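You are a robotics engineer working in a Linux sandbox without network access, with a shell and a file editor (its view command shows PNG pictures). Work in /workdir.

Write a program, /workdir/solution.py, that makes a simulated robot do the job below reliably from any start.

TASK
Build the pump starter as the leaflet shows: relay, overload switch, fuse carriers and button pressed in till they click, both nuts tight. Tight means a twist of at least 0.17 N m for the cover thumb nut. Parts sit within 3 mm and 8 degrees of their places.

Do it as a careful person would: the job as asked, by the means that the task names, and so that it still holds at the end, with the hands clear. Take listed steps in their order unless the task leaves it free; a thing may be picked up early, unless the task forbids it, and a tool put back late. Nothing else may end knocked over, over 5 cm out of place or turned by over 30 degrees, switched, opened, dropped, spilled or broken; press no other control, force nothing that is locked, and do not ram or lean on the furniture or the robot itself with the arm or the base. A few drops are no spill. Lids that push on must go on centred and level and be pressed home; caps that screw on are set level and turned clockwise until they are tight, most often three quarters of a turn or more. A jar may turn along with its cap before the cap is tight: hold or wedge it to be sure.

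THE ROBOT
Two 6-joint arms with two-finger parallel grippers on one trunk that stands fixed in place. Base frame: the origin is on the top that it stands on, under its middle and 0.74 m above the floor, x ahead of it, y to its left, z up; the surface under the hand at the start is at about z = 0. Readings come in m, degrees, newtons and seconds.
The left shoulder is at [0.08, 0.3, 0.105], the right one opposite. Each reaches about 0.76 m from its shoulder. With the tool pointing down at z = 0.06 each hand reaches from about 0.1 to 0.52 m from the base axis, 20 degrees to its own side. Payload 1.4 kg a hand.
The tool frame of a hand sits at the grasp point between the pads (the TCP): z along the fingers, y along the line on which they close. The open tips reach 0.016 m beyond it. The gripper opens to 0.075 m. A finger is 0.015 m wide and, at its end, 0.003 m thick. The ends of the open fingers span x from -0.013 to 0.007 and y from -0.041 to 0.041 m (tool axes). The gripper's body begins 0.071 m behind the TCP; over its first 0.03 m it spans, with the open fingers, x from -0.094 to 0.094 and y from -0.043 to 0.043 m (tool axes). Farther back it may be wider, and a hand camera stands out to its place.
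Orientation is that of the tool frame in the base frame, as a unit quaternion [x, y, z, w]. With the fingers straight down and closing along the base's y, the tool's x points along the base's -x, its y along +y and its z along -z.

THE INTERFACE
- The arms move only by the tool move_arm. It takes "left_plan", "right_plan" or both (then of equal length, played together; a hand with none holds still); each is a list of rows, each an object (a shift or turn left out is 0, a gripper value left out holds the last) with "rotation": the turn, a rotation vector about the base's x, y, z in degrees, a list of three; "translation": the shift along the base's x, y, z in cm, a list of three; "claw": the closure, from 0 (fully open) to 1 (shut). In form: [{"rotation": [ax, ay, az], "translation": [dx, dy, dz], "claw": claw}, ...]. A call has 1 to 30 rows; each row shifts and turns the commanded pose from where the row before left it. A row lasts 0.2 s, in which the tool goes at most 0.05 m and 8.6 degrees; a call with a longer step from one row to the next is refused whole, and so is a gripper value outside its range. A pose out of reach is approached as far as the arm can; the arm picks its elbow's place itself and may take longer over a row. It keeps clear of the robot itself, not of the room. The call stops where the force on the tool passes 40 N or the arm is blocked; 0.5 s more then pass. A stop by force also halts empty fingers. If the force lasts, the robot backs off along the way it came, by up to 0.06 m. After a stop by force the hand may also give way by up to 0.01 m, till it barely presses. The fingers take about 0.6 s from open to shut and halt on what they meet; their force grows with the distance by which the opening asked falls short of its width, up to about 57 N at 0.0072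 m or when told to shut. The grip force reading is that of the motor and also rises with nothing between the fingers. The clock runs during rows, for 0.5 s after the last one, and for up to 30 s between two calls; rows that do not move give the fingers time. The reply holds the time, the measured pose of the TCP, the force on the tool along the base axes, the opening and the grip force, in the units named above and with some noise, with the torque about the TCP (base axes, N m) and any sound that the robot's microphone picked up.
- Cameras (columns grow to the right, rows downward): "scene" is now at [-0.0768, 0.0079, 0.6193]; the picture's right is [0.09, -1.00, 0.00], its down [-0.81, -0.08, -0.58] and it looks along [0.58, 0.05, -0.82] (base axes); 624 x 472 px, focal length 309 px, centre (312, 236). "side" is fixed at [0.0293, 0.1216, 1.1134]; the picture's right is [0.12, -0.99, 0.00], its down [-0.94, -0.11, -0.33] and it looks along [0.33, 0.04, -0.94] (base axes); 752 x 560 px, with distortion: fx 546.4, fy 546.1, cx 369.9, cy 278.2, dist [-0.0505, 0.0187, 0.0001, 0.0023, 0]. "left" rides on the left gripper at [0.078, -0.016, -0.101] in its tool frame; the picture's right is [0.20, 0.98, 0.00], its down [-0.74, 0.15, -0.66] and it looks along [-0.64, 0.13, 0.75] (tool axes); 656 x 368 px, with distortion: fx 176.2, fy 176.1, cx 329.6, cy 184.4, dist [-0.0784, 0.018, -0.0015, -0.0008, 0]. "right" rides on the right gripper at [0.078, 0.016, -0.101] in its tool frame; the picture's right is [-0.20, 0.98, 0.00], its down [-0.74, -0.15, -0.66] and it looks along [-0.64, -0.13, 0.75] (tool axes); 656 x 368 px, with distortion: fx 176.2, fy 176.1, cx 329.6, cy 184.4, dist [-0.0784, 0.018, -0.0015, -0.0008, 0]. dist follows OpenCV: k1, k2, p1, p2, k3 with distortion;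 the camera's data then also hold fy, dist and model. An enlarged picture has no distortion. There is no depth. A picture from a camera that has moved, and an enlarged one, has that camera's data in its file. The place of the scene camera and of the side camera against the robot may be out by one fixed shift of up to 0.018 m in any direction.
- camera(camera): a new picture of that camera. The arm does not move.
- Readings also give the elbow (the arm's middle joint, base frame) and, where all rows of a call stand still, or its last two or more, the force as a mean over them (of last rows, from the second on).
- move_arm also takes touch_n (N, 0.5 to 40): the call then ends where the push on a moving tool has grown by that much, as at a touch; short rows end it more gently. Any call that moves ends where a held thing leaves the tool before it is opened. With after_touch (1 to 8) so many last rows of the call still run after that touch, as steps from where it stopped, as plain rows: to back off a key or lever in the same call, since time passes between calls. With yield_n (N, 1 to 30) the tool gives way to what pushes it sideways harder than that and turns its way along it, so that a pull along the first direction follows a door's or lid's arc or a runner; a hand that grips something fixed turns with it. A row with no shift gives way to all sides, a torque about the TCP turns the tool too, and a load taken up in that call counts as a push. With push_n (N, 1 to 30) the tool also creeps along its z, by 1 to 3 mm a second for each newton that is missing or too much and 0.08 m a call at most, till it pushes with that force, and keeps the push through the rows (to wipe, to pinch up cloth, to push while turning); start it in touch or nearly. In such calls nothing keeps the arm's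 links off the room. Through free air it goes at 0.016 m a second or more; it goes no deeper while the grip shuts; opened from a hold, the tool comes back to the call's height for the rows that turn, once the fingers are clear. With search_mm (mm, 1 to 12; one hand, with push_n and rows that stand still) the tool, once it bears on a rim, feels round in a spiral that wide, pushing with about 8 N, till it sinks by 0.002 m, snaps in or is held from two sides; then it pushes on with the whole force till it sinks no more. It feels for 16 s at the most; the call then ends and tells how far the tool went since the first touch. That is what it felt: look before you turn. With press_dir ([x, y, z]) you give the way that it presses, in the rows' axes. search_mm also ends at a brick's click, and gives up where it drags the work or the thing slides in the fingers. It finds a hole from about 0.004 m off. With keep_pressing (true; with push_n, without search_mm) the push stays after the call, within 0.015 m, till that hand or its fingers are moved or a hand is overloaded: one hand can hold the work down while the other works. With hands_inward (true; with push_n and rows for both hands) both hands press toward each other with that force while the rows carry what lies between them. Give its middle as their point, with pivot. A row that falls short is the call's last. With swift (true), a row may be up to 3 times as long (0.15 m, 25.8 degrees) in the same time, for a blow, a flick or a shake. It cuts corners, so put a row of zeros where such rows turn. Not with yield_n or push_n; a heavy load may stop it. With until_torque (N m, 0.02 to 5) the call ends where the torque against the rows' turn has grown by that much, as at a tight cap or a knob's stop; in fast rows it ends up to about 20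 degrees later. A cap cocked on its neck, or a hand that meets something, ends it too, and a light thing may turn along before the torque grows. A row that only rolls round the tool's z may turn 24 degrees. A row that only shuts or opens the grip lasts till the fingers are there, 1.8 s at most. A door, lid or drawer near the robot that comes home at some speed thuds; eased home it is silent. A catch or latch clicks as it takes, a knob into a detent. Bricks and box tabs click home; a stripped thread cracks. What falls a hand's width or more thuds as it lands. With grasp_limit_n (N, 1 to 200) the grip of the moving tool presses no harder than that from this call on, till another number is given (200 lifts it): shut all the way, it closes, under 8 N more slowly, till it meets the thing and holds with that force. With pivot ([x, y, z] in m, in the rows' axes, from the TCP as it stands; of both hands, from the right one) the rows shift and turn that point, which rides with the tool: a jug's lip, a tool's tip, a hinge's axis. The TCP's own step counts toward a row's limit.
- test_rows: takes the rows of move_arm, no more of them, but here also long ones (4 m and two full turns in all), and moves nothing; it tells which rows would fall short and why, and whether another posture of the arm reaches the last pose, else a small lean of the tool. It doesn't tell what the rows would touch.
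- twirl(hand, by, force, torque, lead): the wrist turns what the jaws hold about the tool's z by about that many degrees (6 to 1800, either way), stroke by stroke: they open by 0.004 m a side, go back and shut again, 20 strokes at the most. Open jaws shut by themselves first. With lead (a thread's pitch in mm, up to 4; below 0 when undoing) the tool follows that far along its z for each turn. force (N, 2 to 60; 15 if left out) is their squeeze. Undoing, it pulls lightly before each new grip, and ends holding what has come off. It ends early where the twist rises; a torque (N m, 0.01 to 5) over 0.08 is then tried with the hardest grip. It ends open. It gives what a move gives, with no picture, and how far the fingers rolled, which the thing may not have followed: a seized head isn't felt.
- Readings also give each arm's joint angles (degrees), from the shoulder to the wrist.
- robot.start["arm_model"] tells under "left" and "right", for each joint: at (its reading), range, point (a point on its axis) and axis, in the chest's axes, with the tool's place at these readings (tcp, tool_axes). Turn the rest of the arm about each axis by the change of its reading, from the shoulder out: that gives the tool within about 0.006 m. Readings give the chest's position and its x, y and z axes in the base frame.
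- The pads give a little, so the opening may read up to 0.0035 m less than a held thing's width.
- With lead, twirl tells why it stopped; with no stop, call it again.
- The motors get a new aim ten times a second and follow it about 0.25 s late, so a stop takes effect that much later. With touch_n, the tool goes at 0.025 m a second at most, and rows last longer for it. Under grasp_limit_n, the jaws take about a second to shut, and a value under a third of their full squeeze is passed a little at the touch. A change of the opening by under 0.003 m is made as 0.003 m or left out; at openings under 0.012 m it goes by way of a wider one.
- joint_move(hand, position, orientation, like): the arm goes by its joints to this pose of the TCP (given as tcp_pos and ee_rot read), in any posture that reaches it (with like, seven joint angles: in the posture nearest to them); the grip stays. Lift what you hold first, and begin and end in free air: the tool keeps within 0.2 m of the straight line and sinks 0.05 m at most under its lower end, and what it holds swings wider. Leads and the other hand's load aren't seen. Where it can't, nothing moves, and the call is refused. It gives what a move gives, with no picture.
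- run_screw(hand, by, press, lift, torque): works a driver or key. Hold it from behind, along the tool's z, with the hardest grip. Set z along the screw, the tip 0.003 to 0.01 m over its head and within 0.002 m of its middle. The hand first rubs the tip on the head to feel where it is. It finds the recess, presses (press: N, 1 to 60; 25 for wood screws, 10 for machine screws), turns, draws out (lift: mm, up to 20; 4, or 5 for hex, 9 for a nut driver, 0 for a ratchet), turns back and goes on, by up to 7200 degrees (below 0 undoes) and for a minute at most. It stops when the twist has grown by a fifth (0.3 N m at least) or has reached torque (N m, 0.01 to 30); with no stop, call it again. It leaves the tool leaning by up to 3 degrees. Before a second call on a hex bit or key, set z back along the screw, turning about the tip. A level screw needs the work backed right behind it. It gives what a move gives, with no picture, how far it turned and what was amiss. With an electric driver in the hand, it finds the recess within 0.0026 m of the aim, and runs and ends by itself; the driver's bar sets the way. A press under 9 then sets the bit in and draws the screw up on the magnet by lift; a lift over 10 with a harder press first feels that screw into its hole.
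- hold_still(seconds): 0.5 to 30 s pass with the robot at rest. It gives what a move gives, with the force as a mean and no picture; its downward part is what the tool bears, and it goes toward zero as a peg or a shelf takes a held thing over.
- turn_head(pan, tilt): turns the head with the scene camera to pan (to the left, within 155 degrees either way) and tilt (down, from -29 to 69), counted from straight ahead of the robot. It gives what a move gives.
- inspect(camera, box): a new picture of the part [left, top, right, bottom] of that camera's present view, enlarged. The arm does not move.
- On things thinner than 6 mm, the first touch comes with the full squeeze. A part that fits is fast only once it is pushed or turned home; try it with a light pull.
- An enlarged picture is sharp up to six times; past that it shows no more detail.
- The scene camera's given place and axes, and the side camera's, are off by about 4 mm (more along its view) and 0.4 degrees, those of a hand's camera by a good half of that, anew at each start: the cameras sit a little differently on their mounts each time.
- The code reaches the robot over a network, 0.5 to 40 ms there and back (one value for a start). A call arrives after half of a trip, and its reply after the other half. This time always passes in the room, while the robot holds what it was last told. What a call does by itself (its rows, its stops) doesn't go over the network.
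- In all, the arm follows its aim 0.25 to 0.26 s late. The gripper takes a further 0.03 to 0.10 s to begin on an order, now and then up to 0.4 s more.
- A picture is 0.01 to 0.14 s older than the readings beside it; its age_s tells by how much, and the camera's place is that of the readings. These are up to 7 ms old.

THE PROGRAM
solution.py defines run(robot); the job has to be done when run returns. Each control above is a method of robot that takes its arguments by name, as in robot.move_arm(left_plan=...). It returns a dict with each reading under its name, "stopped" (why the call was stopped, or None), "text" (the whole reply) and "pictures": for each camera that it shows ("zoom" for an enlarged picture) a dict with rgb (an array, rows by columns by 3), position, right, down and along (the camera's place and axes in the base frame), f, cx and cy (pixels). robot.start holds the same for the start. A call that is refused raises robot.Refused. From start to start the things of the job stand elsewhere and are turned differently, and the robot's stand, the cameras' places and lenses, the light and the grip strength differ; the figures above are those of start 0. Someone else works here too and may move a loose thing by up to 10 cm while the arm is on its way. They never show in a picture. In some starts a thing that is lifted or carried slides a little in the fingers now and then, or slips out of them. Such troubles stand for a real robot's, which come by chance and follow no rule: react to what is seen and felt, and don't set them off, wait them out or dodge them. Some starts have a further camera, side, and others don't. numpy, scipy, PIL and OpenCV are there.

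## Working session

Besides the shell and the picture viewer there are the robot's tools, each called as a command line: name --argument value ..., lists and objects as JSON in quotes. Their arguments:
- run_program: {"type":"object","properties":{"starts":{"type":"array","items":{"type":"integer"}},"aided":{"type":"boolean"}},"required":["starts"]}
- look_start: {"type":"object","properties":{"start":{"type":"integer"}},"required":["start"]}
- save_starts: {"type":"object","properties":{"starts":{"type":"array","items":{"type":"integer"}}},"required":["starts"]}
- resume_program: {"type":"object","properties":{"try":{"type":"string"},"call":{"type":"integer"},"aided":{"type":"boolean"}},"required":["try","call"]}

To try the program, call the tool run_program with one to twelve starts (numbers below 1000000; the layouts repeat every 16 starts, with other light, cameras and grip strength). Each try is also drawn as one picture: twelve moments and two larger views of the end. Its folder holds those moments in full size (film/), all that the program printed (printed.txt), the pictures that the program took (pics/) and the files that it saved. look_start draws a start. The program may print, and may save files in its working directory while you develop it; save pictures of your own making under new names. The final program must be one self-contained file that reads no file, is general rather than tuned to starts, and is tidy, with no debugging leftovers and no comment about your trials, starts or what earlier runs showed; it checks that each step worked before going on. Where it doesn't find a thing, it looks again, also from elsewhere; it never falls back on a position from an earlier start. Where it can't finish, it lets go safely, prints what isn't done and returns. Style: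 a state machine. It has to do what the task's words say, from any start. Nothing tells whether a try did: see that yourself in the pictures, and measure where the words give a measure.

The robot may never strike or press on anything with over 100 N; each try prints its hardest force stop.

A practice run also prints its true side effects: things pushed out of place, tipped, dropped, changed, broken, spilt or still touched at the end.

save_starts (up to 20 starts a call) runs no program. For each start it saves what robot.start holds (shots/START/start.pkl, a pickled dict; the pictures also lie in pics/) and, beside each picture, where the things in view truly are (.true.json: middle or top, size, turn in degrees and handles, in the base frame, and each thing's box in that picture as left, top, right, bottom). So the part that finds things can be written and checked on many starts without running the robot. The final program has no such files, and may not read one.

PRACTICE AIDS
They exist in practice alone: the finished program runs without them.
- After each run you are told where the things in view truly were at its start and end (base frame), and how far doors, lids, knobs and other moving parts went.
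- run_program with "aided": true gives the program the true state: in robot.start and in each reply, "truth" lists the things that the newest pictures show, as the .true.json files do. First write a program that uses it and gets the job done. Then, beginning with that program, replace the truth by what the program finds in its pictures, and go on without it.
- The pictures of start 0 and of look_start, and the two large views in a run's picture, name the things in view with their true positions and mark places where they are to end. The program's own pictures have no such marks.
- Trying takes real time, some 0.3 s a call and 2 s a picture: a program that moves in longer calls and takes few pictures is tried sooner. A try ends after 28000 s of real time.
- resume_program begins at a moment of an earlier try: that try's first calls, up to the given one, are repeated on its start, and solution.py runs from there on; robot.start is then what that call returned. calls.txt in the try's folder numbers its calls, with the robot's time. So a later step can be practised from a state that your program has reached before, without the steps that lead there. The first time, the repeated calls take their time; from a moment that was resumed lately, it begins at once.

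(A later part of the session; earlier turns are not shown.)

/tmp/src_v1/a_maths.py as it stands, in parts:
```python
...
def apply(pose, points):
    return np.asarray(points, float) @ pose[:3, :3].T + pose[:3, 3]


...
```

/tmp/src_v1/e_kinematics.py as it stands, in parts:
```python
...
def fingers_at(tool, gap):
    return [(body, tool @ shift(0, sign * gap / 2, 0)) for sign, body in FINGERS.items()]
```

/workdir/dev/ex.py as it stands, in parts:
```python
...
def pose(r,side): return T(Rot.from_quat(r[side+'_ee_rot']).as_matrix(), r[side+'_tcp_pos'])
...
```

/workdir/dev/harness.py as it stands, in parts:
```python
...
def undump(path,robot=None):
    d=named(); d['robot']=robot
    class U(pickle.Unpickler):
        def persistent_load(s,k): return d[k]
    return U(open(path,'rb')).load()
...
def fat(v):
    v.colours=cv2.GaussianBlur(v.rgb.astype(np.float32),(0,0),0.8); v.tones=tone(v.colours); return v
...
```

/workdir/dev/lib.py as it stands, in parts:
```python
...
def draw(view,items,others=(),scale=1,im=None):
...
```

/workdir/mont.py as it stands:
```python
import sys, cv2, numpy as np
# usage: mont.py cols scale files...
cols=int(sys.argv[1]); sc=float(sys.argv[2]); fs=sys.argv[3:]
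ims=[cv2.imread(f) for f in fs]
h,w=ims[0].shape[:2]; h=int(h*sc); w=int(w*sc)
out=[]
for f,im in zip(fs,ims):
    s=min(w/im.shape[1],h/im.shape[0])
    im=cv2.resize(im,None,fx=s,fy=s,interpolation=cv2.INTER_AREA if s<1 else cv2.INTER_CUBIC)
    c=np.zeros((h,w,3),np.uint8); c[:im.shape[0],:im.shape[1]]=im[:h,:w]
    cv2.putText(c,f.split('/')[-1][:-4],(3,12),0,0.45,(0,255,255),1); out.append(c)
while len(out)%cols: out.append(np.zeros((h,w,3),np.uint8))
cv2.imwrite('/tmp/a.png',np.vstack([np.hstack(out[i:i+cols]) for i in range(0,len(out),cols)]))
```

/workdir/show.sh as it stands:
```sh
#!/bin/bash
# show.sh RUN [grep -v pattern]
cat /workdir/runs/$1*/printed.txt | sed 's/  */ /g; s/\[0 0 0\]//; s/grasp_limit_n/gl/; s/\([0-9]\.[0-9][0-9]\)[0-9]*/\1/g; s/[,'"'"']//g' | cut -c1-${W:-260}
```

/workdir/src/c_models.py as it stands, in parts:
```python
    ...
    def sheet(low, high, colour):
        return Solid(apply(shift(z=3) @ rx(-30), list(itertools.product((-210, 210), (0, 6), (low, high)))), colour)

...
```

```bash
cd /workdir; cat > ev.sh <<'E'
#!/bin/bash
# ev.sh RUN : compact list of insertion events
W=400 ./show.sh $1 | awk '/^ #/{last=$0; if ($0 ~ /heard/) print "      " $0; next} /RETRY|PRESS|RELEASE|THREAD/{match(last,/F \[[^]]*\]/); print $0, substr(last,RSTART,RLENGTH)} /Setback|Not done|in place|END|slipped|put back|again|Error/{print}' | cut -c1-${W:-150}
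E
chmod +x ev.sh; ./ev.sh 030_start0 | head -42; ./ev.sh 030_start5 | head -50;  ./ev.sh 030_start2
```

```text
[77] 339s PRESS terminal block [-0.61 0.31 1.42 -0.09 0.11 0.04] F [1.1 -0.1 5.8]
[79] 345s RETRY terminal block [-0.71 0.82 2.03 -0.21 0.09 0.03] F [0.4 -0.2 0.5]
[86] 366s PRESS terminal block [-0.13 1.08 2.75 0.11 0.02 -0.18] F [-5.4 1.7 0.1]
[87] 368s RELEASE terminal block [-0.25 1.03 1.45 0.11 0.02 -0.21] F [-0.9 -0.3 0.3]
The terminal block is in place.
[147] 570s RETRY relay [-0.46 -0.01 6.14 -0.82 -0.07 -0.28] F [3.4 -0.7 9.6]
[155] 591s RETRY relay [-0.02 -0.27 5.98 -0.21 -0.03 0.01] F [3.3 -3.0 8.0]
[162] 606s RETRY relay [-0.37 -0.69 7.08 -0.07 0.05 0.01] F [1.0 -0.1 7.1]
[166] 615s RETRY relay [-0.36 -0.21 8.35 -0.27 0.04 -0.01] F [0.1 -0.6 2.8]
[173] 633s RETRY relay [ 0.54 -0.37 5.49 -0.39 0.07 -0.13] F [3.3 -3.3 9.4]
[178] 645s RETRY relay [-0.69 -0.4 8.32 -0.08 -0.07 0.22] F [-0.9 -0.3 3.1]
[184] 660s RETRY relay [-0.54 -0.07 6.08 -0.6 0.23 -0.04] F [1.6 -2.1 7.8]
[193] 678s RETRY relay [ 0.2 -4.75 9.39 -0.68 -0.13 -0.09] F [1.7 -1.0 6.2]
[199] 693s RETRY relay [-0.2 0.12 8.36 -0.84 -0.04 -0.18] F [0.2 -0.1 3.6]
[210] 716s RETRY relay [ 1.24 -0.45 8.33 -0.32 0.3 -0.02] F [6.3 -5.1 4.8]
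[218] 733s RETRY relay [-2.01 -0.31 6.77 -0.6 -0.24 0. ] F [2.1 -1.1 7.2]
Setback: the relay doesnt go into its seat
[236] 770s RETRY relay [-0.1 -0.44 8.68 -0.23 0.01 0.07] F [0.1 -0.8 3.7]
[242] 789s RETRY relay [-0.25 0. 6.98 -0.59 -0.01 0.07] F [1.2 -1.5 6.7]
[247] 799s RETRY relay [ 0.02 -2.93 9.73 -0.52 0.02 0.21] F [2.9 -2.7 6.7]
[254] 815s RETRY relay [-0.25 0.4 5.75 -1.04 -0.09 -0.09] F [0.2 -0.4 7.0]
[260] 829s RETRY relay [ 0.29 -0.06 8.29 -0.24 0.15 -0.08] F [1.3 -0.2 3.8]
[269] 846s RETRY relay [-0.75 -0.06 5.71 -0.72 -0.21 0.2 ] F [0.8 -1.9 8.6]
[277] 864s RETRY relay [-0.48 0.18 5.93 -0.76 0.07 -0.05] F [1.2 -0.1 7.2]
[287] 893s RETRY relay [ 0.08 -0.49 6.19 0.04 -0.05 0.37] F [1.3 -1.0 7.5]
[295] 916s RETRY relay [-0.44 0.17 6.71 -0.9 -0.03 -0.09] F [2.6 -1.2 8.0]
[302] 935s RETRY relay [ 1.49 -0.07 6. -0.3 0.23 0.16] F [1.6 -2.2 9.0]
[309] 955s RETRY relay [-1.1 -0.14 5.52 -0.74 -0.35 0.21] F [2.7 -1.8 9.1]
Setback: the relay doesnt go into its seat
[325] 991s RETRY relay [ 0.03 -0.3 6.11 -0.55 0.02 0.01] F [2.9 -2.9 9.3]
[331] 1009s RETRY relay [-0.11 -0.16 5.86 -0.49 -0.02 0.01] F [1.4 -1.6 7.8]
[338] 1026s RETRY relay [ 0.39 -2.95 9.41 -0.82 -0.04 -0.15] F [1.0 -1.9 5.6]
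[347] 1050s RETRY relay [ 0.46 2.27 9.89 -0.26 0.13 0.12] F [2.3 -2.0 5.1]
[354] 1066s RETRY relay [ 0.62 -0.31 6.53 -0.42 0.03 -0.08] F [1.3 -0.1 7.4]
[360] 1079s RETRY relay [-0.96 -0.17 6.79 -0.72 -0.32 0.25] F [1.1 -0.5 7.8]
[367] 1090s RETRY relay [-0.24 -0.28 8.31 -0.24 0.08 -0. ] F [1.3 -0.6 3.4]
[374] 1100s RETRY relay [-0.03 -3.49 9.69 -0.2 -0.07 -0.08] F [4.5 -3.0 5.5]
[381] 1114s RETRY relay [-0.75 2.41 10.3 -0.55 0.03 0.04] F [0.1 -0.1 5.4]
[387] 1126s RETRY relay [ 2.45 -0.77 9.75 -0.52 -0.09 -0.13] F [0.4 -1.3 4.8]
[392] 1137s RETRY relay [-2.69 -0.39 9.94 -0.46 0.03 -0.06] F [2.8 -1.6 6.0]
Setback: the relay doesnt go into its seat
[409] 1174s RETRY relay [-0.68 -0.16 6.93 -0.53 -0.01 0.01] F [4.3 -3.4 8.5]
[80] 330s PRESS terminal block [ 0.16 0.67 1.83 0.29 -0.07 -0.03] F [4.2 -2.6 2.2]
[81] 334s RELEASE terminal block [ 0.15 0.52 1.23 0.29 -0.07 0.07] F [0.3 -0.3 -0.3]
The terminal block is in place.
[130] 503s RETRY relay [-0.31 0.79 6.5 0.72 -0.25 0.02] F [1.2 -0.1 5.7]
[136] 526s RETRY relay [ 0.39 0.84 6. 0.75 -0.31 -0.08] F [-3.9 0.4 6.0]
[142] 546s RETRY relay [ 0.34 1.07 5.79 0.2 -0.15 -0.01] F [1.7 -0.2 7.4]
[149] 567s RETRY relay [-0.09 -1.56 8.69 0.41 -0.12 -0.08] F [4.3 -0.9 5.2]
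[156] 588s PRESS relay [-0.32 1.16 5.28 0.51 -0.41 0.07] F [4.2 -1.5 8.1]
       #157 l n30 [ 0. 0. -90.] {touch_n: 16} -> t256 [388.1 187.2 50.2] F [0.6 0.7 1.2] T [0.12 0.17 -0.03] g21.3/41 stopped in row 13 (left hand): t
[157] 594s RELEASE relay [-0.34 0.73 0.79 1.65 -0.78 0.1 ] F [0.6 0.7 1.2]
The relay is in place.
[216] 757s PRESS overload switch [ 0.09 0.14 2.74 0.02 0.39 -0.03] F [0.6 -0.2 0.6]
       #217 l n30 [ 0. 0. -90.] {touch_n: 16} -> t342 [390.7 144.7 47.8] F [-3.5 0.2 -0.8] T [0.06 0.03 -0.02] g16.9/44 stopped in row 9 (left hand): 
[217] 762s RELEASE overload switch [-0.36 0.35 1.23 -0.4 0.73 -0.07] F [-3.5 0.2 -0.8]
The overload switch is in place.
[278] 942s PRESS fuse carrier [ 0.47 -0.01 5.31 0.61 -0.32 -0.08] F [2.5 0.1 7.8]
       #279 l n30 [ 0. 0. -90.] {touch_n: 16} -> t437 [341.1 170.2 43.6] F [-2.3 0.5 1.4] T [0.06 0.05 -0.02] g13.0/45 stopped in row 10 (left hand): 
[279] 947s RELEASE fuse carrier [ 0.41 -0.36 0.88 0.55 -0.5 -0.29] F [-2.3 0.5 1.4]
The fuse carrier is in place.
The fuse carrier cant be made out in the fingers and is put back.
Setback: something is where the left arm is to go
Setback: something is where the left arm is to go
Setback: something is where the left arm is to go
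Setback: something is where the left arm is to go
Setback: something is where the left arm is to go
Setback: something is where the left arm is to go
Setback: something is where the left arm is to go
Setback: something is where the left arm is to go
Setback: something is where the left arm is to go
Setback: something is where the left arm is to go
Setback: something is where the left arm is to go
Not done: fuse carrier capacitor grommet grommet cover thumb nut thumb nut button.
END 1217s calls 376
[79] 321s PRESS terminal block [-0.26 -0.63 1.32 -0.08 0.08 -0.01] F [2.0 -2.6 0.3]
[80] 323s RELEASE terminal block [-0.3 -0.58 0.91 -0.09 0.08 -0.03] F [-0.9 0.5 -0.2]
The terminal block is in place.
[145] 554s RETRY relay [-0.05 -0.22 5.56 -0.27 -0.16 -0.03] F [3.0 2.4 8.0]
[151] 573s RETRY relay [ 0.03 -0.38 6.07 -0.56 -0.4 -0.01] F [2.0 1.2 6.8]
[159] 593s RETRY relay [ 0.39 0.03 6.13 -0.46 -0.6 0.06] F [2.9 1.7 6.0]
[169] 617s PRESS relay [ 0.09 0.92 4.67 -0.5 -0.29 0.08] F [3.2 1.6 9.3]
       #170 r n30 [ 0. 0. -90.] {touch_n: 16} -> t295 [ 392.2 -114.1 49.7] F [-3.4 -1.9 0.3] T [0.02 -0.02 0.03] g21.1/45 stopped in row 13 (right han
[170] 622s RELEASE relay [ 0.23 0.89 -0.97 -0.91 -0.46 0.12] F [-3.4 -1.9 0.3]
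The relay is in place.
[212] 751s PRESS overload switch [-0. 0.74 3.15 0.23 0.06 -0.08] F [-1.6 -0.6 -0.2]
       #214 r n30 [ 0. 0. -90.] {touch_n: 24} -> t367 [ 393.8 -156.4 46.3] F [0.0 1.1 0.5] T [-0.25 0.6 0.1] g17.3/40 stopped in row 17 (right hand): 
[214] 762s RELEASE overload switch [ 0.04 0.52 0.13 2.01 0.82 -0.03] F [0.0 1.1 0.5]
The overload switch is in place.
[279] 1005s PRESS fuse carrier [-0.01 0.37 5.12 0.36 0.21 0.05] F [3.8 1.5 8.2]
       #280 r n30 [ 0. 0. -90.] {touch_n: 16} -> t502 [ 343. -130. 42.6] F [0.2 -0.4 1.0] T [-0.14 0.15 0.05] g13.3/41 stopped in row 12 (right hand):
[280] 1012s RELEASE fuse carrier [-0.85 -0.42 0.41 1.04 1.15 0. ] F [0.2 -0.4 1.0]
The fuse carrier is in place.
[344] 1165s RETRY fuse carrier [ 0.42 -0.72 5.66 0.27 0.16 0.28] F [0.9 1.5 8.1]
[350] 1183s PRESS fuse carrier [-0.59 -0.96 4.29 0.77 0.42 -0.27] F [-6.2 -1.9 5.2]
       #351 r n30 [ 0. 0. -90.] {touch_n: 16} -> t610 [ 346.5 -162.4 43.1] F [3.6 2.4 0.8] T [-0.11 0.07 -0.03] g35.0/46 stopped in row 7 (right hand)
[351] 1187s RELEASE fuse carrier [-0.07 -1.11 -0.31 0.8 0.43 -0.36] F [3.6 2.4 0.8]
The fuse carrier is in place.
[381] 1246s PRESS capacitor [-0.46 0.99 7.29 0.15 0.04 0.2 ] F [0.7 -0.7 0.6]
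[383] 1251s RETRY capacitor [-0.86 0.35 7.27 0.42 -0.62 0.2 ] F [-4.2 3.7 -1.0]
[390] 1264s PRESS capacitor [ 0.82 0.47 6.58 0.08 -0.18 -0.02] F [1.0 -0.9 1.1]
[392] 1272s RELEASE capacitor [ 0.4 0.48 1.3 0.29 -0.75 -0.03] F [-2.3 3.1 -0.4]
The capacitor is in place.
[422] 1344s PRESS grommet [-0.23 0.55 8.84 0.19 0.05 0.22] F [-0.2 -3.2 -0.1]
[423] 1347s RELEASE grommet [ 0.1 0.19 0.2 -0.05 -0.14 0.06] F [-1.1 -0.6 -0.4]
The grommet is in place.
[453] 1419s PRESS grommet [-0.02 -0.24 11.93 0.32 -0.01 -0.04] F [-2.0 3.6 -0.4]
[454] 1421s RELEASE grommet [ 0.03 0.52 0.88 0.61 -0.17 -0.01] F [0.3 0.3 0.4]
The grommet is in place.
[481] 1481s PRESS cover [-0.14 -0.22 11.75 -0.11 -0.04 -0.08] F [1.1 0.7 1.3]
[483] 1486s RELEASE cover [-0.65 -0.44 0.52 -0.43 -0.21 0.29] F [-3.1 -2.0 -2.1]
The cover is in place.
[508] 1545s THREAD thumb nut [ 1.17 1.93 11.92 0.34 -0.27 -0.37] F [1.9 1.5 1.0]
The thumb nut is in place.
[657] 2059s THREAD thumb nut [ 1.72 -0.02 8.61 -0.03 -0.63 -0.05] F [1.1 0.0 1.0]
The thumb nut is in place.
[798] 2432s PRESS button [ 0.07 0.36 3.24 0.28 -0.33 0.11] F [4.1 2.3 2.9]
       #799 r n30 [ 0. 0. -90.] {touch_n: 16} -> t1551 [ 367.1 -115.8 114. ] F [-0.8 0.4 -0.5] T [-0.23 0.06 0.01] g26.8/45 stopped in row 11 (right h
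[799] 2440s RELEASE button [ 0.44 0.5 -1.12 1.79 -1.83 0.11] F [-0.8 0.4 -0.5]
The button is in place.
END 2452s calls 805
```

```bash
cd /workdir; W=330 ./show.sh 030_start2 | grep -E '^ #(37[5-9]|38[0-9]|39[0-3]) ' | sed 's/stopped in//' | cut -c1-250;  W=330 ./show.sh 030_start0 | grep -E '^ #(7[5-9]|8[4-7]) ' | cut -c1-250;  grep -A3 -E '^(382|383)\b' runs/030_start2/calls.txt | head; W=200 ./show.sh 030_start5 | awk '/fuse carrier is in place/{f=1} f' | head -75 | grep -v '^ #.*n1 '
```

```text
 #375 l n3 [ 3.7 1.3 -16. ] -> t643 [396.6 -56.9 85.6] F [1.7 -2.5 1.5] T [0.05 0.03 0.0] g28.5/45 
 #378 l n5 [-0.9 -1.5 -6.5] -> t645 [397.2 -58.3 81.6] F [2.4 -1.9 0.6] T [0.01 0.07 0.01] g28.5/45 
 #379 l n2 [-1. 1.1 1. ] -> t646 [396.1 -57.6 82.8] F [-0.6 0.9 0.1] T [0.02 -0.04 0.0] g28.5/45 
 #380 l n2 [-0.5 -0.4 -2.8] -> t646 [395.1 -58.2 81.3] F [1.6 -1.7 1.1] T [0.0 0.05 -0.02] g28.5/45 
 #381 l n9 [ 1. 0.4 -10.7] -> t649 [396.1 -57.4 71. ] F [0.7 -0.7 0.6] T [0.05 0.07 -0.02] g28.5/45 
 #382 l n30 [ 0. 0. -90.] {touch_n: 8} -> t650 [396.2 -57.3 69. ] F [-1.0 1.7 -0.6] T [0.0 -0.01 0.02] g28.5/45  row 2 (left hand): the force on the tool changed by as much as was asked; the commanded pose now li 
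 #383 l n30 [ 0. 0. -90.] {touch_n: 15} -> t652 [394.8 -57.5 70.9] F [-4.2 3.7 -1.0] T [0.06 0.08 0.0] g28.5/45  row 11 (left hand): the force on the tool changed by as much as was asked; the commanded pose now l 
 #384 l n3 [ 2.7 3.1 14. ] -> t654 [397.5 -56.6 75.6] F [-2.7 1.2 -1.1] T [-0.05 -0.03 -0.01] g28.5/45 
 #387 l n5 [-4.3 -3.7 4.6] -> t655 [395.3 -57.5 81.9] F [-4.6 5.3 -1.7] T [-0.06 -0.04 0.04] g28.5/45 
 #388 l n2 [ 0.1 -0.7 -2.1] -> t656 [395.1 -58.1 81.1] F [-2.1 2.4 0.1] T [0.02 0.06 -0.01] g28.5/45 
 #389 l n2 [1.4 0.8 0.4] -> t657 [395.8 -57.5 80.7] F [-3.8 3.9 -1.4] T [0.03 -0.02 0.02] g28.5/45 
 #390 l n7 [-1.5 -1.9 -7.9] -> t659 [395.3 -59.5 70.3] F [1.0 -0.9 1.1] T [0.0 0.0 -0.03] g28.5/45 
 #391 l n30 [ 0. 0. -90.] {touch_n: 8} -> t660 [395.2 -59.3 68.6] F [-2.3 2.8 -2.0] T [-0.04 0.0 -0.01] g28.5/45  row 3 (left hand): the force on the tool changed by as much as was asked; the commanded pose now li 
 #392 l n30 [ 0. 0. -90.] {touch_n: 15} -> t663 [395. -58.9 64.9] F [-2.3 3.1 -0.4] T [-0.04 0.0 -0.02] g28.5/44  row 11 (left hand): the force on the tool changed by as much as was asked; the commanded pose now l 
 #393 l n1  [0.55] {gl: 200} -> t664 [395.2 -58.6 65.2] F [1.27 -0.94 0.44] T [0.03 0.01 0.0] g33.4/0 
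 #75 l n2 [ 1.8 -1.8 1. ] -> t160 [343.2 125.3 46.6] F [-0.1 0.1 0.2] T [0.03 0.03 0.05] g15.1/38 
 #76 l n10 [ -1.7 1.1 -11.3] -> t162 [342.4 125.9 40.9] F [0.2 -0.6 1.5] T [0.1 0.04 -0.06] g15.1/38 
 #77 l n7 [-0.6 -1.3 -7.9] -> t164 [342.1 125.1 37.5] F [1.1 -0.1 5.8] T [-0.13 0.22 -0.05] g15.1/38 
 #78 l n30 [ 0. 0. -90.] {touch_n: 8} -> t166 [341.7 125.2 38.4] F [-0.2 0.5 0.5] T [0.03 0.04 -0.03] g15.1/38 stopped in row 4 (left hand): the force on the tool changed by as much as was asked; the commanded pose now li 
 #79 l n30 [ 0. 0. -90.] {touch_n: 15} -> t168 [341.7 125.3 38.3] F [0.4 -0.2 0.5] T [0.04 0.03 0.0] g15.1/38 stopped in row 7 (left hand): the force on the tool changed by as much as was asked; the commanded pose now li 
 #84 l n3 [ 2.5 2.4 -2.1] -> t171 [342.6 125.1 48.5] F [5.5 -2.4 0.7] T [0.04 0.06 -0.06] g15.1/38 
 #85 l n2 [ 0.1 0.5 -1.7] -> t172 [343.8 125.8 47.9] F [0.7 -2.4 2.7] T [0.11 0.01 0.04] g15.1/38 
 #86 l n10 [ -1.4 -1.8 -10.8] -> t175 [342.7 126.1 39.1] F [-5.4 1.7 0.1] T [0.07 0.09 0.08] g15.1/38 
 #87 l n30 [ 0. 0. -90.] {touch_n: 8} -> t176 [342.4 125.7 37.8] F [-0.9 -0.3 0.3] T [0.03 0.0 0.01] g15.1/38 stopped in row 2 (left hand): the force on the tool changed by as much as was asked; the commanded pose now li 
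382 649.7 s move_arm
383 652.4 s move_arm
384 653.5 s move_arm
385 653.5 s inspect
386 653.7 s inspect
The fuse carrier is in place.
[283] 953s CHOOSE fuse carrier 
[283] 958s APPROACH fuse carrier left cost 41 final False tilt 90
 #285 l n12 [-62.8 135.8 8.6] -> t449 [278.8 303.9 77.9] F [1.6 -0.2 2.1] T [0.0 0.04 -0.01] g46.0/0 
 fit 0287_8_fuse 0.77 [-1.51 1.17 -0.37 -0.32 -0.22 -0.6 ] 
 fit 0287_9_butto 0.90 [ 0.54 0.05 -0.71 0. 0. 0.18] 
[287] 970s GRIP fuse carrier 
 #288 l n2 [ -2. 5.1 -32.8] -> t450 [277.6 308.1 46.5] F [-0.4 -0.2 1.0] T [-0.06 0.04 0.02] g46.0/0 
 #289 l n4 [ -1.4 -1.8 -24.4] -> t451 [276.5 307.8 21.5] F [0.6 -0.8 0.7] T [0.0 0.02 -0.05] g46.0/0 
 #291 l n4 [ 1. 0.5 34.5] -> t454 [276.3 308.4 52. ] F [4.5 -1.4 0.1] T [0.03 -0.07 0.05] g29.0/41 
 fit 0292_0_fuse 0.26 [-2.62 1.87 1.71 0.3 0.23 3.26] 
 fit 0292_1_fuse 0.48 [ 1.17 -1.79 3.53 -1.04 -0.85 -0.26] 
 fit 0292_2_fuse 0.47 [ 0.68 -3.08 3.53 -1.16 -0.74 -9.85] 
 fit 0292_3_fuse 0.47 [ 1.53 -0.45 3.53 -0.92 -0.93 9.35] 
 fit 0292_4_fuse 0.39 [ -1.79 -5.41 3.53 -1.23 -0.59 -23.06] 
 fit 0292_5_fuse 0.17 [-2.03 0.99 3.51 -0.8 -0.49 5.4 ] 
The fuse carrier cant be made out in the fingers and is put back.
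 #293 l n3 [ -0.3 -2.6 -28.4] -> t456 [276.6 306. 26.4] F [0.2 0.4 2.0] T [0.03 0.11 0.02] g29.0/41 
 #294 l n5  {push_n: 2} -> t457 [277. 305.8 20. ] F [0.58 0.53 2.86] T [-0.03 -0.01 -0.05] g29.0/41 
 #296 l n4 [ 0.9 1.4 34.6] -> t460 [276.2 306.9 51.2] F [-5.0 -3.4 -3.7] T [0.07 -0.11 0.09] g45.1/0 
 fit 0297_6_fuse 0.48 [ 1.68 -1.66 -0.02 0.19 0.17 -0.64] 
[300] 1002s CHOOSE fuse carrier 
[300] 1002s LOOK_ROUND fuse carrier 
 #301 l n21 [-417.8 192.9 129.5] -> t470 [-140.4 499.1 181.9] F [1.4 -0.7 -1.8] T [0.03 0.03 0.02] g45.1/0 
 #306 turn_head r n0 {pan: 50.7 tilt: 56.4} -> t476 [-141.6 -499.3 181.9] F [-0.1 0.1 -0.4] T [-0.01 -0.02 -0.02] g75.0/0 
 #311 turn_head r n0 {pan: -19.3 tilt: 56.4} -> t481 [-141.6 -499.3 181.9] F [-0.4 0.6 0.0] T [0.02 0.04 0.01] g75.0/0 
 #318 turn_head r n0 {pan: 15.7 tilt: 38.4} -> t489 [-141.6 -499.3 181.9] F [-0.4 -0.2 0.6] T [-0.02 0.01 -0.05] g75.0/0 
 #322 turn_head r n0 {pan: 15.7 tilt: 68} -> t493 [-141.6 -499.3 181.9] F [-0.4 0.9 0.6] T [-0.01 -0.01 0.0] g75.0/0 
 #328 l n25 [ 341.8 -351.2 6.6] -> t503 [203.4 147.8 190.2] F [1.3 -0.3 -0.6] T [0.04 0.0 0.06] g45.1/0 
 #335 l n20 [146.6 95.8 -6.7] -> t516 [347. 244.1 183. ] F [1.4 1.1 0.9] T [0.0 0.05 0.01] g45.1/0 
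 #337 l n19 [-11.6 112.1 20.9] -> t521 [335.7 355.7 203.6] F [-2.4 -1.2 -1.7] T [-0.01 -0.05 0.03] g45.1/0 
 #341 l n14 [ 49.8 -230.6 76. ] -> t528 [385.3 126.1 278.2] F [-0.5 -0.5 -0.5] T [-0.01 0.06 0.01] g45.1/0 
[343] 1132s CHOOSE fuse carrier 
[343] 1134s APPROACH fuse carrier left cost 43 final False tilt 90
Setback: something is where the left arm is to go
[344] 1138s RECOVER fuse carrier 
[346] 1139s CHOOSE fuse carrier 
[346] 1142s APPROACH fuse carrier left cost 43 final False tilt 90
Setback: something is where the left arm is to go
[347] 1144s RECOVER fuse carrier 
[349] 1147s CHOOSE fuse carrier 
[349] 1149s APPROACH fuse carrier left cost 43 final False tilt 90
Setback: something is where the left arm is to go
[350] 1152s RECOVER fuse carrier 
[352] 1154s CHOOSE fuse carrier 
[352] 1156s APPROACH fuse carrier left cost 43 final False tilt 90
Setback: something is where the left arm is to go
[353] 1158s RECOVER fuse carrier 
[355] 1160s CHOOSE fuse carrier 
[355] 1162s APPROACH fuse carrier left cost 43 final False tilt 90
Setback: something is where the left arm is to go
[356] 1165s RECOVER fuse carrier 
[358] 1167s CHOOSE fuse carrier 
[358] 1169s APPROACH fuse carrier left cost 43 final False tilt 90
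Setback: something is where the left arm is to go
[359] 1172s RECOVER fuse carrier 
[361] 1175s CHOOSE fuse carrier 
[361] 1177s APPROACH fuse carrier left cost 43 final False tilt 90
Setback: something is where the left arm is to go
```

```bash
cd /workdir/runs/030_start5/fits; python ../../../mont.py 2 0.7 0287_8*.jpg 0292_0*.jpg 0292_1*.jpg 0297_6*.jpg
```

```text
(no output)
```

View /tmp/a.png

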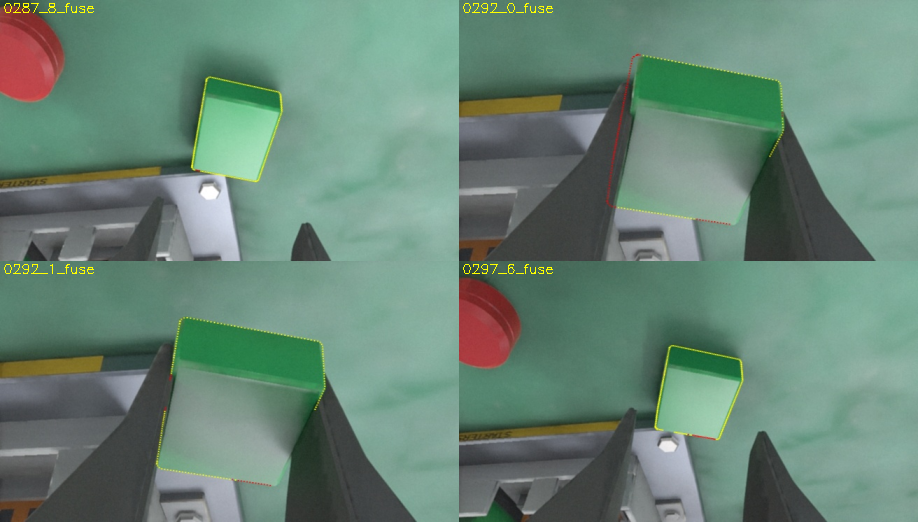

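```bash
cd /workdir; cat src/d_vision.py; grep 'fit ' runs/030_start5/printed.txt | grep -v hous | sed 's/  */ /g' | tail -32 | head -26
```

```text
# --------------------------------------------------------------------------------------------
# Pictures, and fitting models to them
# --------------------------------------------------------------------------------------------

MAT = np.array([75.0, 135, 108])
INDEPENDENT_EDGES = 200
OPPONENT = np.array([[0.33, 0.34, 0.33], [0.7, -0.7, 0.0], [0.4, 0.4, -0.8]], np.float32)


def tone(rgb):
    """Log brightness and two log colour ratios: edges in them don't depend on the light."""
    return np.log(np.asarray(rgb, np.float32) + 20) @ OPPONENT.T


def picture_pose(picture):
    return frame(picture["right"], picture["down"], picture["along"],
                 np.asarray(picture["position"]) * 1000)


class View:
    """A picture without distortion, and the pose that its camera is believed to have."""

    def __init__(self, picture, mat=None):
        self.rgb = np.asarray(picture["rgb"])
        self.given = self.pose = picture_pose(picture)
        self.focal = np.array([picture["f"], picture.get("fy", picture["f"])], float)
        self.centre = np.array([picture["cx"], picture["cy"]], float) - 0.5
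        self.size = np.array(self.rgb.shape[1::-1])
        if picture.get("dist") is not None:
            lens = np.r_[np.c_[np.diag(self.focal), self.centre], [Z]]
            self.rgb = cv2.undistort(self.rgb, lens, np.asarray(picture["dist"], float))
        self.colours = cv2.GaussianBlur(self.rgb.astype(np.float32), (0, 0), 0.8)
        self.tones = tone(self.colours)
        self.mat = mat_tone(self) if mat is None else mat
        self.blurred = {}

    def project(self, points):
        local = apply(inv(self.pose), points)
        return local[..., :2] / np.maximum(local[..., 2:], 1.0) * self.focal + self.centre

    def rays(self, pixels):
        """Directions through these pixels, one unit deep."""
        flat = (np.asarray(pixels, float) - self.centre) / self.focal
        return np.c_[flat, np.ones(len(flat))] @ self.pose[:3, :3].T

    def on_level(self, pixels, height):
        rays = self.rays(pixels)
        return self.pose[:3, 3] + rays * (height - self.pose[2, 3]) / np.minimum(rays[:, 2:], -0.02)

    def depth(self, points):
        return (np.asarray(points) - self.pose[:3, 3]) @ self.pose[:3, 2]

    def shows(self, pixels, margin=3):
        return ((pixels > margin) & (pixels < self.size - 1 - margin)).all(-1)

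    def among(self, scene):
        """Those of a scene's (body, pose) that may be in the picture."""
        def inside(body, pose):
            points = apply(pose, body.points)
            pixels = self.project(points)
            return self.depth(points).max() > 0 and (pixels.max(0) > 0).all() and (pixels.min(0) < self.size).all()

        return [piece for piece in scene if inside(*piece)]

    def sample(self, pixels, image=None):
        pixels = np.asarray(pixels, np.float32)
        return cv2.remap(self.tones if image is None else image, pixels[..., 0], pixels[..., 1],
                         cv2.INTER_LINEAR, borderMode=cv2.BORDER_REPLICATE)

    def render(self, pixels, scene):
        """The depth and expected colour at these pixels; scene is a list of (body, pose)."""
        rays = self.rays(pixels)
        depth = np.full(len(rays), np.inf)
        colour = np.tile(MAT, (len(rays), 1))
        for body, pose in scene:
            outline = self.project(apply(pose, body.points))
            lows = np.minimum.reduceat(outline, body.starts[:-1])
            highs = np.maximum.reduceat(outline, body.starts[:-1])
            near = np.flatnonzero(((pixels >= lows.min(0)) & (pixels <= highs.max(0))).all(1))
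            origin, local = apply(inv(pose), self.pose[:3, 3]), rays[near] @ pose[:3, :3]
            u, v = pixels[near].T
            for solid, low, high in zip(body.solids, lows, highs):
                inside = np.flatnonzero((u >= low[0]) & (u <= high[0]) & (v >= low[1]) & (v <= high[1]))
                if len(inside):
                    reach, face = solid.entry(origin, local[inside])
                    hit = reach < depth[near[inside]]
                    where = near[inside[hit]]
                    depth[where] = reach[hit]
                    up = solid.planes[face[hit], :3] @ pose[2, :3]
                    shade = 0.75 + body.relief * (np.maximum(up, -0.4)[:, None] - 0.3)
                    colour[where] = np.nan if solid.colour is None else solid.colour * shade
        return depth, colour


class Edges:
    """The edges of a body that a view should show, with the change of tone across each."""

    def __init__(self, view, body, pose, others=()):
        sight = apply(inv(pose), view.pose[:3, 3]) - body.samples
        left, right = ((face * sight).sum(1) > 0 for face in body.faces)
        creased = (body.faces[0] * body.faces[1]).sum(1) < 0.9
        points = apply(pose, body.samples)
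        pixels, depth = view.project(points), view.depth(points)
        index = np.flatnonzero(((left != right) | (left & creased)) & view.shows(pixels) & (depth > 20))
        points, pixels, depth = points[index], pixels[index], depth[index]
        along = view.project(points + 0.1 * body.tangents[index] @ pose[:3, :3].T) - pixels
        across = np.c_[-along[:, 1], along[:, 0]] / (norm(along, axis=1, keepdims=True) + 1e-9)
        probes = np.vstack([pixels + side * across for side in (-0.1, 0.1, -1.5, 1.5)])
        reach, colour = view.render(probes, [(body, pose), *others])
        reach, tones = reach.reshape(4, -1), tone(colour).reshape(4, -1, 3)
        change = tones[3] - tones[2]
        contrast = norm(np.nan_to_num(change), axis=1)
        seen = (reach[:2] > depth - 0.2 - depth / view.focal[0]).any(0)
        keep = seen & (contrast > 0.16) & (np.nan_to_num((tones[1] - tones[0]) * change).sum(1) > 0.01)
        self.view, self.index = view, index[keep]
        self.points, self.pixels, self.across = points[keep], pixels[keep], across[keep]
        self.change, self.contrast = change[keep] / contrast[keep, None], contrast[keep]

    def __len__(self):
        return len(self.index)

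    def profiles(self, reach):
        """How well the picture matches each edge, for each whole-pixel offset across it.

        Where the hue changes, it doesn't matter which side is the lighter one.
        """
        steps = np.arange(-reach - 1, reach + 2)[None, :, None]
        line = self.pixels[:, None] + steps * self.across[:, None]
        along = (self.across[:, ::-1] * (1.5, -1.5))[:, None]
        colours = sum(self.view.sample(line + side * along, self.view.colours) for side in (-1, 0, 1)) / 3
        change = (colours[:, 2:] - colours[:, :-2]) / (colours.mean(1, keepdims=True) + 20) @ OPPONENT.T
        light, hue = change[..., 0], (change[..., 1:] * self.change[:, None, 1:]).sum(2)
        vivid = norm(self.change[:, 1:], axis=1, keepdims=True)
        lighter_or_darker = np.clip(0.6 * np.abs(light) * vivid, 0, 1.2 * np.maximum(hue, 0))
        return np.where((vivid > 0.5) & (vivid * self.contrast[:, None] > 0.14),
                        (hue + lighter_or_darker) / np.maximum(vivid, 0.5), hue + light * self.change[:, :1])

    def candidates(self, reach):
        """The offsets of the peaks across each edge, and how much each is like the edge."""
        match = self.profiles(reach + 1)
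        before, here, after = match[:, :-2], match[:, 1:-1], match[:, 2:]
        peak = (here > before) & (here >= after) & (here > 0.03)
        fine = 0.5 * (before - after) / np.minimum(before - 2 * here + after, -1e-6)
        likeness = np.where(peak, here / (0.25 * self.contrast[:, None] + 0.03), 0)
        likeness = np.minimum(likeness, 2.0) ** 2
        best = np.argsort(-likeness, axis=1)[:, :6]
        offsets = np.arange(-reach, reach + 1) + np.clip(fine, -0.5, 0.5)
        return np.take_along_axis(offsets, best, 1), np.take_along_axis(likeness, best, 1)

    def slopes(self, twists):
        """Pixels of movement across each edge for one unit of each twist."""
        moved = [self.points + 0.01 * (np.cross(t[:3], self.points) + t[3:]) for t in twists]
        return np.column_stack([((self.view.project(m) - self.pixels) * self.across).sum(1) * 100
                                for m in moved])


def assign(offsets, likeness, expected, blur):
    """Softly pairs each edge with the peaks near where it is expected: offset and certainty."""
    odds = likeness * np.exp(-0.5 * ((offsets - expected[:, None]) / blur) ** 2)
    total = odds.sum(1)
    return (odds * offsets).sum(1) / (total + 1e-9), total / (total + 0.15)


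class Fit:
    """Where a body was found: its pose, the share of its edges that match, and their number."""

    def __init__(self, pose, score=0.0, count=0):
        self.pose, self.score, self.count = pose, score, count


def fit(views, body, pose, twists, others=(), reaches=(16, 6, 3), attached=()):
    """Moves a body along the twists until its edges lie on those of the pictures.

    others stay where they are and only hide or back the body; attached (body, pose in the
    body's frame) do the same but move with it. reaches are the search widths in pixels.
    """
    twists = np.array(twists)
    amounts, result = np.zeros(len(twists)), Fit(pose)
    for reach in reaches:
        now = screw(amounts @ twists) @ pose
        scene = [*others, *((part, now @ place) for part, place in attached)]
        edges = [e for e in (Edges(view, body, now, scene) for view in views) if len(e)]
        if sum(map(len, edges)) < 12:
            return Fit(pose)
        offsets, likeness = map(np.vstack, zip(*(e.candidates(reach) for e in edges)))
        slopes = np.vstack([e.slopes(twists) for e in edges])
        step = np.zeros(len(twists))
        for blur in np.geomspace(0.6 * reach, max(0.8, 0.12 * reach), 10):
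            target, certainty = assign(offsets, likeness, slopes @ step, blur)
            weights = certainty / (2 * blur ** 2) * min(1, INDEPENDENT_EDGES / len(offsets))
            information = slopes.T @ (weights[:, None] * slopes)
            step = np.linalg.solve(information + np.eye(len(twists)),
                                   slopes.T @ (weights * target) - amounts)
        amounts = amounts + step
        score = assign(offsets, likeness, slopes @ step, 0.8)[1].mean()
        result = Fit(screw(amounts @ twists) @ pose, score, len(offsets))
    return result


def slide(view, body, pose, reach, others=()):
    """The shift in pixels, up to reach, at which the picture best matches the body's edges."""
    edges = Edges(view, body, pose, others)
    if len(edges) < 12:
        return np.zeros(2), 0.0
    stride = max(1, round(reach / 14))
    if stride not in view.blurred:
        view.blurred[stride] = cv2.GaussianBlur(view.tones, (0, 0), 0.6 * stride)
    tones = view.blurred[stride]
    some = slice(None, None, max(1, len(edges) // 350))
    grid = np.arange(-reach, reach + 1, stride)
    shifts = np.array(list(itertools.product(grid, grid)))
    middle = edges.pixels[some, None] + shifts
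    span = edges.across[some, None] * (0.6 * stride + 0.6)
    change = view.sample(middle + span, tones) - view.sample(middle - span, tones)
    match = (change * edges.change[some, None]).sum(2) / (0.4 * edges.contrast[some, None] + 0.03)
    scores = np.clip(match, -0.5, 1).mean(0)
    return shifts[scores.argmax()].astype(float), float(scores.max())


def swing(view, point, pixels):
    """The turn about the camera that moves a point by so many pixels in the picture."""
    before = point - view.pose[:3, 3]
    after = view.rays([view.project(point) + pixels])[0]
    axis = np.cross(before, after)
    about = shift(*view.pose[:3, 3])
    return about @ turn(axis / (norm(axis) + 1e-12) * angle_between(before, after)) @ inv(about)


 fit 0247_2_fuse 0.83 [ 2.39 2.98 0.38 -0.08 -6.73 -0.08] 
 fit 0250_3_fuse 0.84 [ 1.38 3.46 -0.11 -0.45 -0.64 -0.22] 
 fit 0255_4_fuse 0.82 [-3.87 -0.24 1.08 0.23 0.16 0.77] 
 fit 0259_5_fuse 0.90 [ 0.32 -0.95 1.49 -0.09 -0.1 0.12] 
 fit 0266_6_fuse 0.69 [-3.09 -0.41 0.94 0.23 0.1 0.14] 
 fit 0266_7_fuse 0.69 [-3.1 -0.27 0.51 0.18 0.1 0.16] 
 fit 0266_8_fuse 0.69 [-3.1 0.42 -0.65 9.11 0.08 0.18] 
 fit 0266_9_fuse 0.70 [-3.1 -0.42 1.48 -8.72 0.11 0.12] 
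 fit 0266_0_fuse 0.68 [-3.07 2.3 -1.95 20.12 0. 0.23] 
 fit 0266_1_fuse 0.39 [ -2.94 -0.52 3.4 -15.14 0.17 -0.53] 
 fit 0269_3_fuse 0.60 [-3.05 0.11 -0.12 0.2 -0.3 0.08] 
 fit 0269_4_fuse 0.63 [-3.04 0.23 -0.04 0.24 -0.35 0.07] 
 fit 0269_5_fuse 0.60 [-3.02 1.07 -1.21 9.27 -0.44 0.05] 
 fit 0269_6_fuse 0.63 [-3.08 0.02 0.79 -8.75 -0.2 0.11] 
 fit 0269_7_fuse 0.45 [-3. 7.48 5.23 25.35 -0.03 -0.08] 
 fit 0269_8_fuse 0.39 [-2.91 -2.51 3.8 -4.92 0.07 -1.44] 
 fit 0273_0_fuse 0.62 [-3.14 0.87 -0.86 0.88 -0.57 -0.18] 
 fit 0273_1_fuse 0.62 [-3.15 0.99 -0.78 0.95 -0.56 -0.17] 
 fit 0273_2_fuse 0.62 [-3.08 1.55 -1.56 9.63 -0.57 -0.08] 
 fit 0273_3_fuse 0.62 [-3.15 0.66 -0. -7.98 -0.57 -0.13] 
 fit 0273_4_fuse 0.06 [-2.8 -6.86 2.45 21.64 0.12 0.65] 
 fit 0273_5_fuse 0.37 [ -2.9 0.21 2.5 -16.4 0.01 -0.38] 
 fit 0283_7_fuse 0.69 [-1.66 1.2 -0.87 1.25 4.59 0.12] 
 fit 0287_8_fuse 0.77 [-1.51 1.17 -0.37 -0.32 -0.22 -0.6 ] 
 fit 0287_9_butto 0.90 [ 0.54 0.05 -0.71 0. 0. 0.18] 
 fit 0292_0_fuse 0.26 [-2.62 1.87 1.71 0.3 0.23 3.26] 
```

```bash
cd /workdir; export OMP_NUM_THREADS=1; cat > dev/t3.py <<'E'
from harness import *
for run in sys.argv[1:]:
  fs=sorted(glob.glob('/workdir/runs/%s/fits/*.pkl'%run)); seen=set(); out=[]
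  for f in fs:
    if 'hous' in f or 'lid' in f: continue
    call=f.split('/')[-1][:4]
    if call in seen: continue
    seen.add(call); d=undump(f)
    for side,tool,gap,held,grip in d['arms']:
        if held is d['kind'] and norm((tool@grip-d['pose'])[:3,3])<15:
            g=inv(tool)@d['pose']; out.append('%s%s:%s %.1f(%.2f)'%(call,side[0],held.name[:3],apply(g,Z*held.handle[1])[1],d['merit']))
  print(run,' | '.join(out[:60]))
E
python dev/t3.py 030_start5 030_start2
cat > dev/t4.py <<'E'
from harness import *
ims=[]
for pat in sys.argv[2:]:
    d=undump(sorted(glob.glob('/workdir/runs/%s/fits/%s*.pkl'%(sys.argv[1],pat)))[0]); v=fat(d['view'])
    side,tool,gap,held,grip=min(d['arms'],key=lambda a:norm(a[1][:3,3]-v.pose[:3,3]))
    ims.append(draw(v,fingers_at(tool,gap)+[(d['kind'].outline,d['pose'])]))
sheet(ims,2,sc=0.7)
E
python dev/t4.py 030_start5 0292_1 0273_0 0297_6 0287_8
```

```text
030_start5 0069l:ter 3.0(0.74) | 0073l:ter 3.0(0.73) | 0077l:ter 2.0(0.35) | 0096l:rel 3.1(0.80) | 0099l:rel 3.0(0.82) | 0115l:rel 3.0(0.69) | 0118l:rel 2.8(0.66) | 0124l:rel 2.9(0.40) | 0133l:rel 2.9(0.67) | 0139l:rel 2.9(0.68) | 0145l:rel 2.9(0.68) | 0152l:rel 2.9(0.66) | 0172l:ove 3.3(0.70) | 0175l:ove 3.2(0.75) | 0189l:ove 3.1(0.77) | 0192l:ove 3.4(0.71) | 0206l:ove 2.8(0.61) | 0209l:ove 2.8(0.58) | 0214l:ove 2.8(0.57) | 0230l:fus 3.3(0.72) | 0233l:fus 3.4(0.70) | 0247l:fus 2.9(0.70) | 0250l:fus 3.5(0.84) | 0266l:fus 3.1(0.68) | 0269l:fus 3.1(0.60) | 0273l:fus 3.1(0.62) | 0292l:fus 1.7(0.26)
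030_start2 0065l:ter 0.0(0.77) | 0068l:ter -0.1(0.84) | 0073l:ter 0.0(0.70) | 0096r:rel 0.0(0.87) | 0099r:rel -0.1(0.91) | 0113r:rel 0.0(0.94) | 0116r:rel -0.1(0.93) | 0131r:rel 0.3(0.92) | 0134r:rel 0.3(0.89) | 0140r:rel 0.3(0.90) | 0148r:rel 0.2(0.84) | 0154r:rel 0.3(0.90) | 0162r:rel 0.3(0.87) | 0183r:ove 0.0(0.79) | 0186r:ove 0.0(0.77) | 0200r:ove 0.1(0.88) | 0203r:ove 0.2(0.85) | 0208r:ove 0.3(0.86) | 0230l:fus 0.0(0.82) | 0233l:fus -0.0(0.75) | 0250r:fus -0.4(0.81) | 0253r:fus -0.1(0.93) | 0267r:fus -0.1(0.89) | 0270r:fus 0.0(0.86) | 0276r:fus 0.0(0.79) | 0294r:fus 0.2(0.87) | 0297r:fus 0.0(0.52) | 0314l:fus 0.0(0.83) | 0317l:fus 0.0(0.92) | 0334r:fus -0.0(0.93) | 0337r:fus 0.0(0.91) | 0341r:fus -0.0(0.82) | 0347r:fus 0.0(0.82) | 0368l:cap -0.2(0.87) | 0371l:cap -0.2(0.86) | 0377l:cap -0.2(0.90) | 0386l:cap 0.1(0.87) | 0409r:gro 0.1(0.96) | 0412r:gro 0.1(0.76) | 0417r:gro 0.0(0.95) | 0441l:gro 0.0(0.94) | 0444l:gro -0.0(0.81) | 0449l:gro 0.0(0.78) | 0470r:cov 0.2(0.92) | 0473r:cov 0.2(0.76) | 0478r:cov 0.2(0.92) | 0496r:thu -0.3(0.74) | 0499r:thu -0.2(0.93) | 0506r:thu -0.2(0.93) | 0644r:thu -0.3(0.78) | 0647r:thu -0.2(0.93) | 0653r:thu -0.2(0.92) | 0787r:but 0.0(0.80) | 0790r:but 0.1(0.81) | 0795r:but 0.1(0.80)
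```

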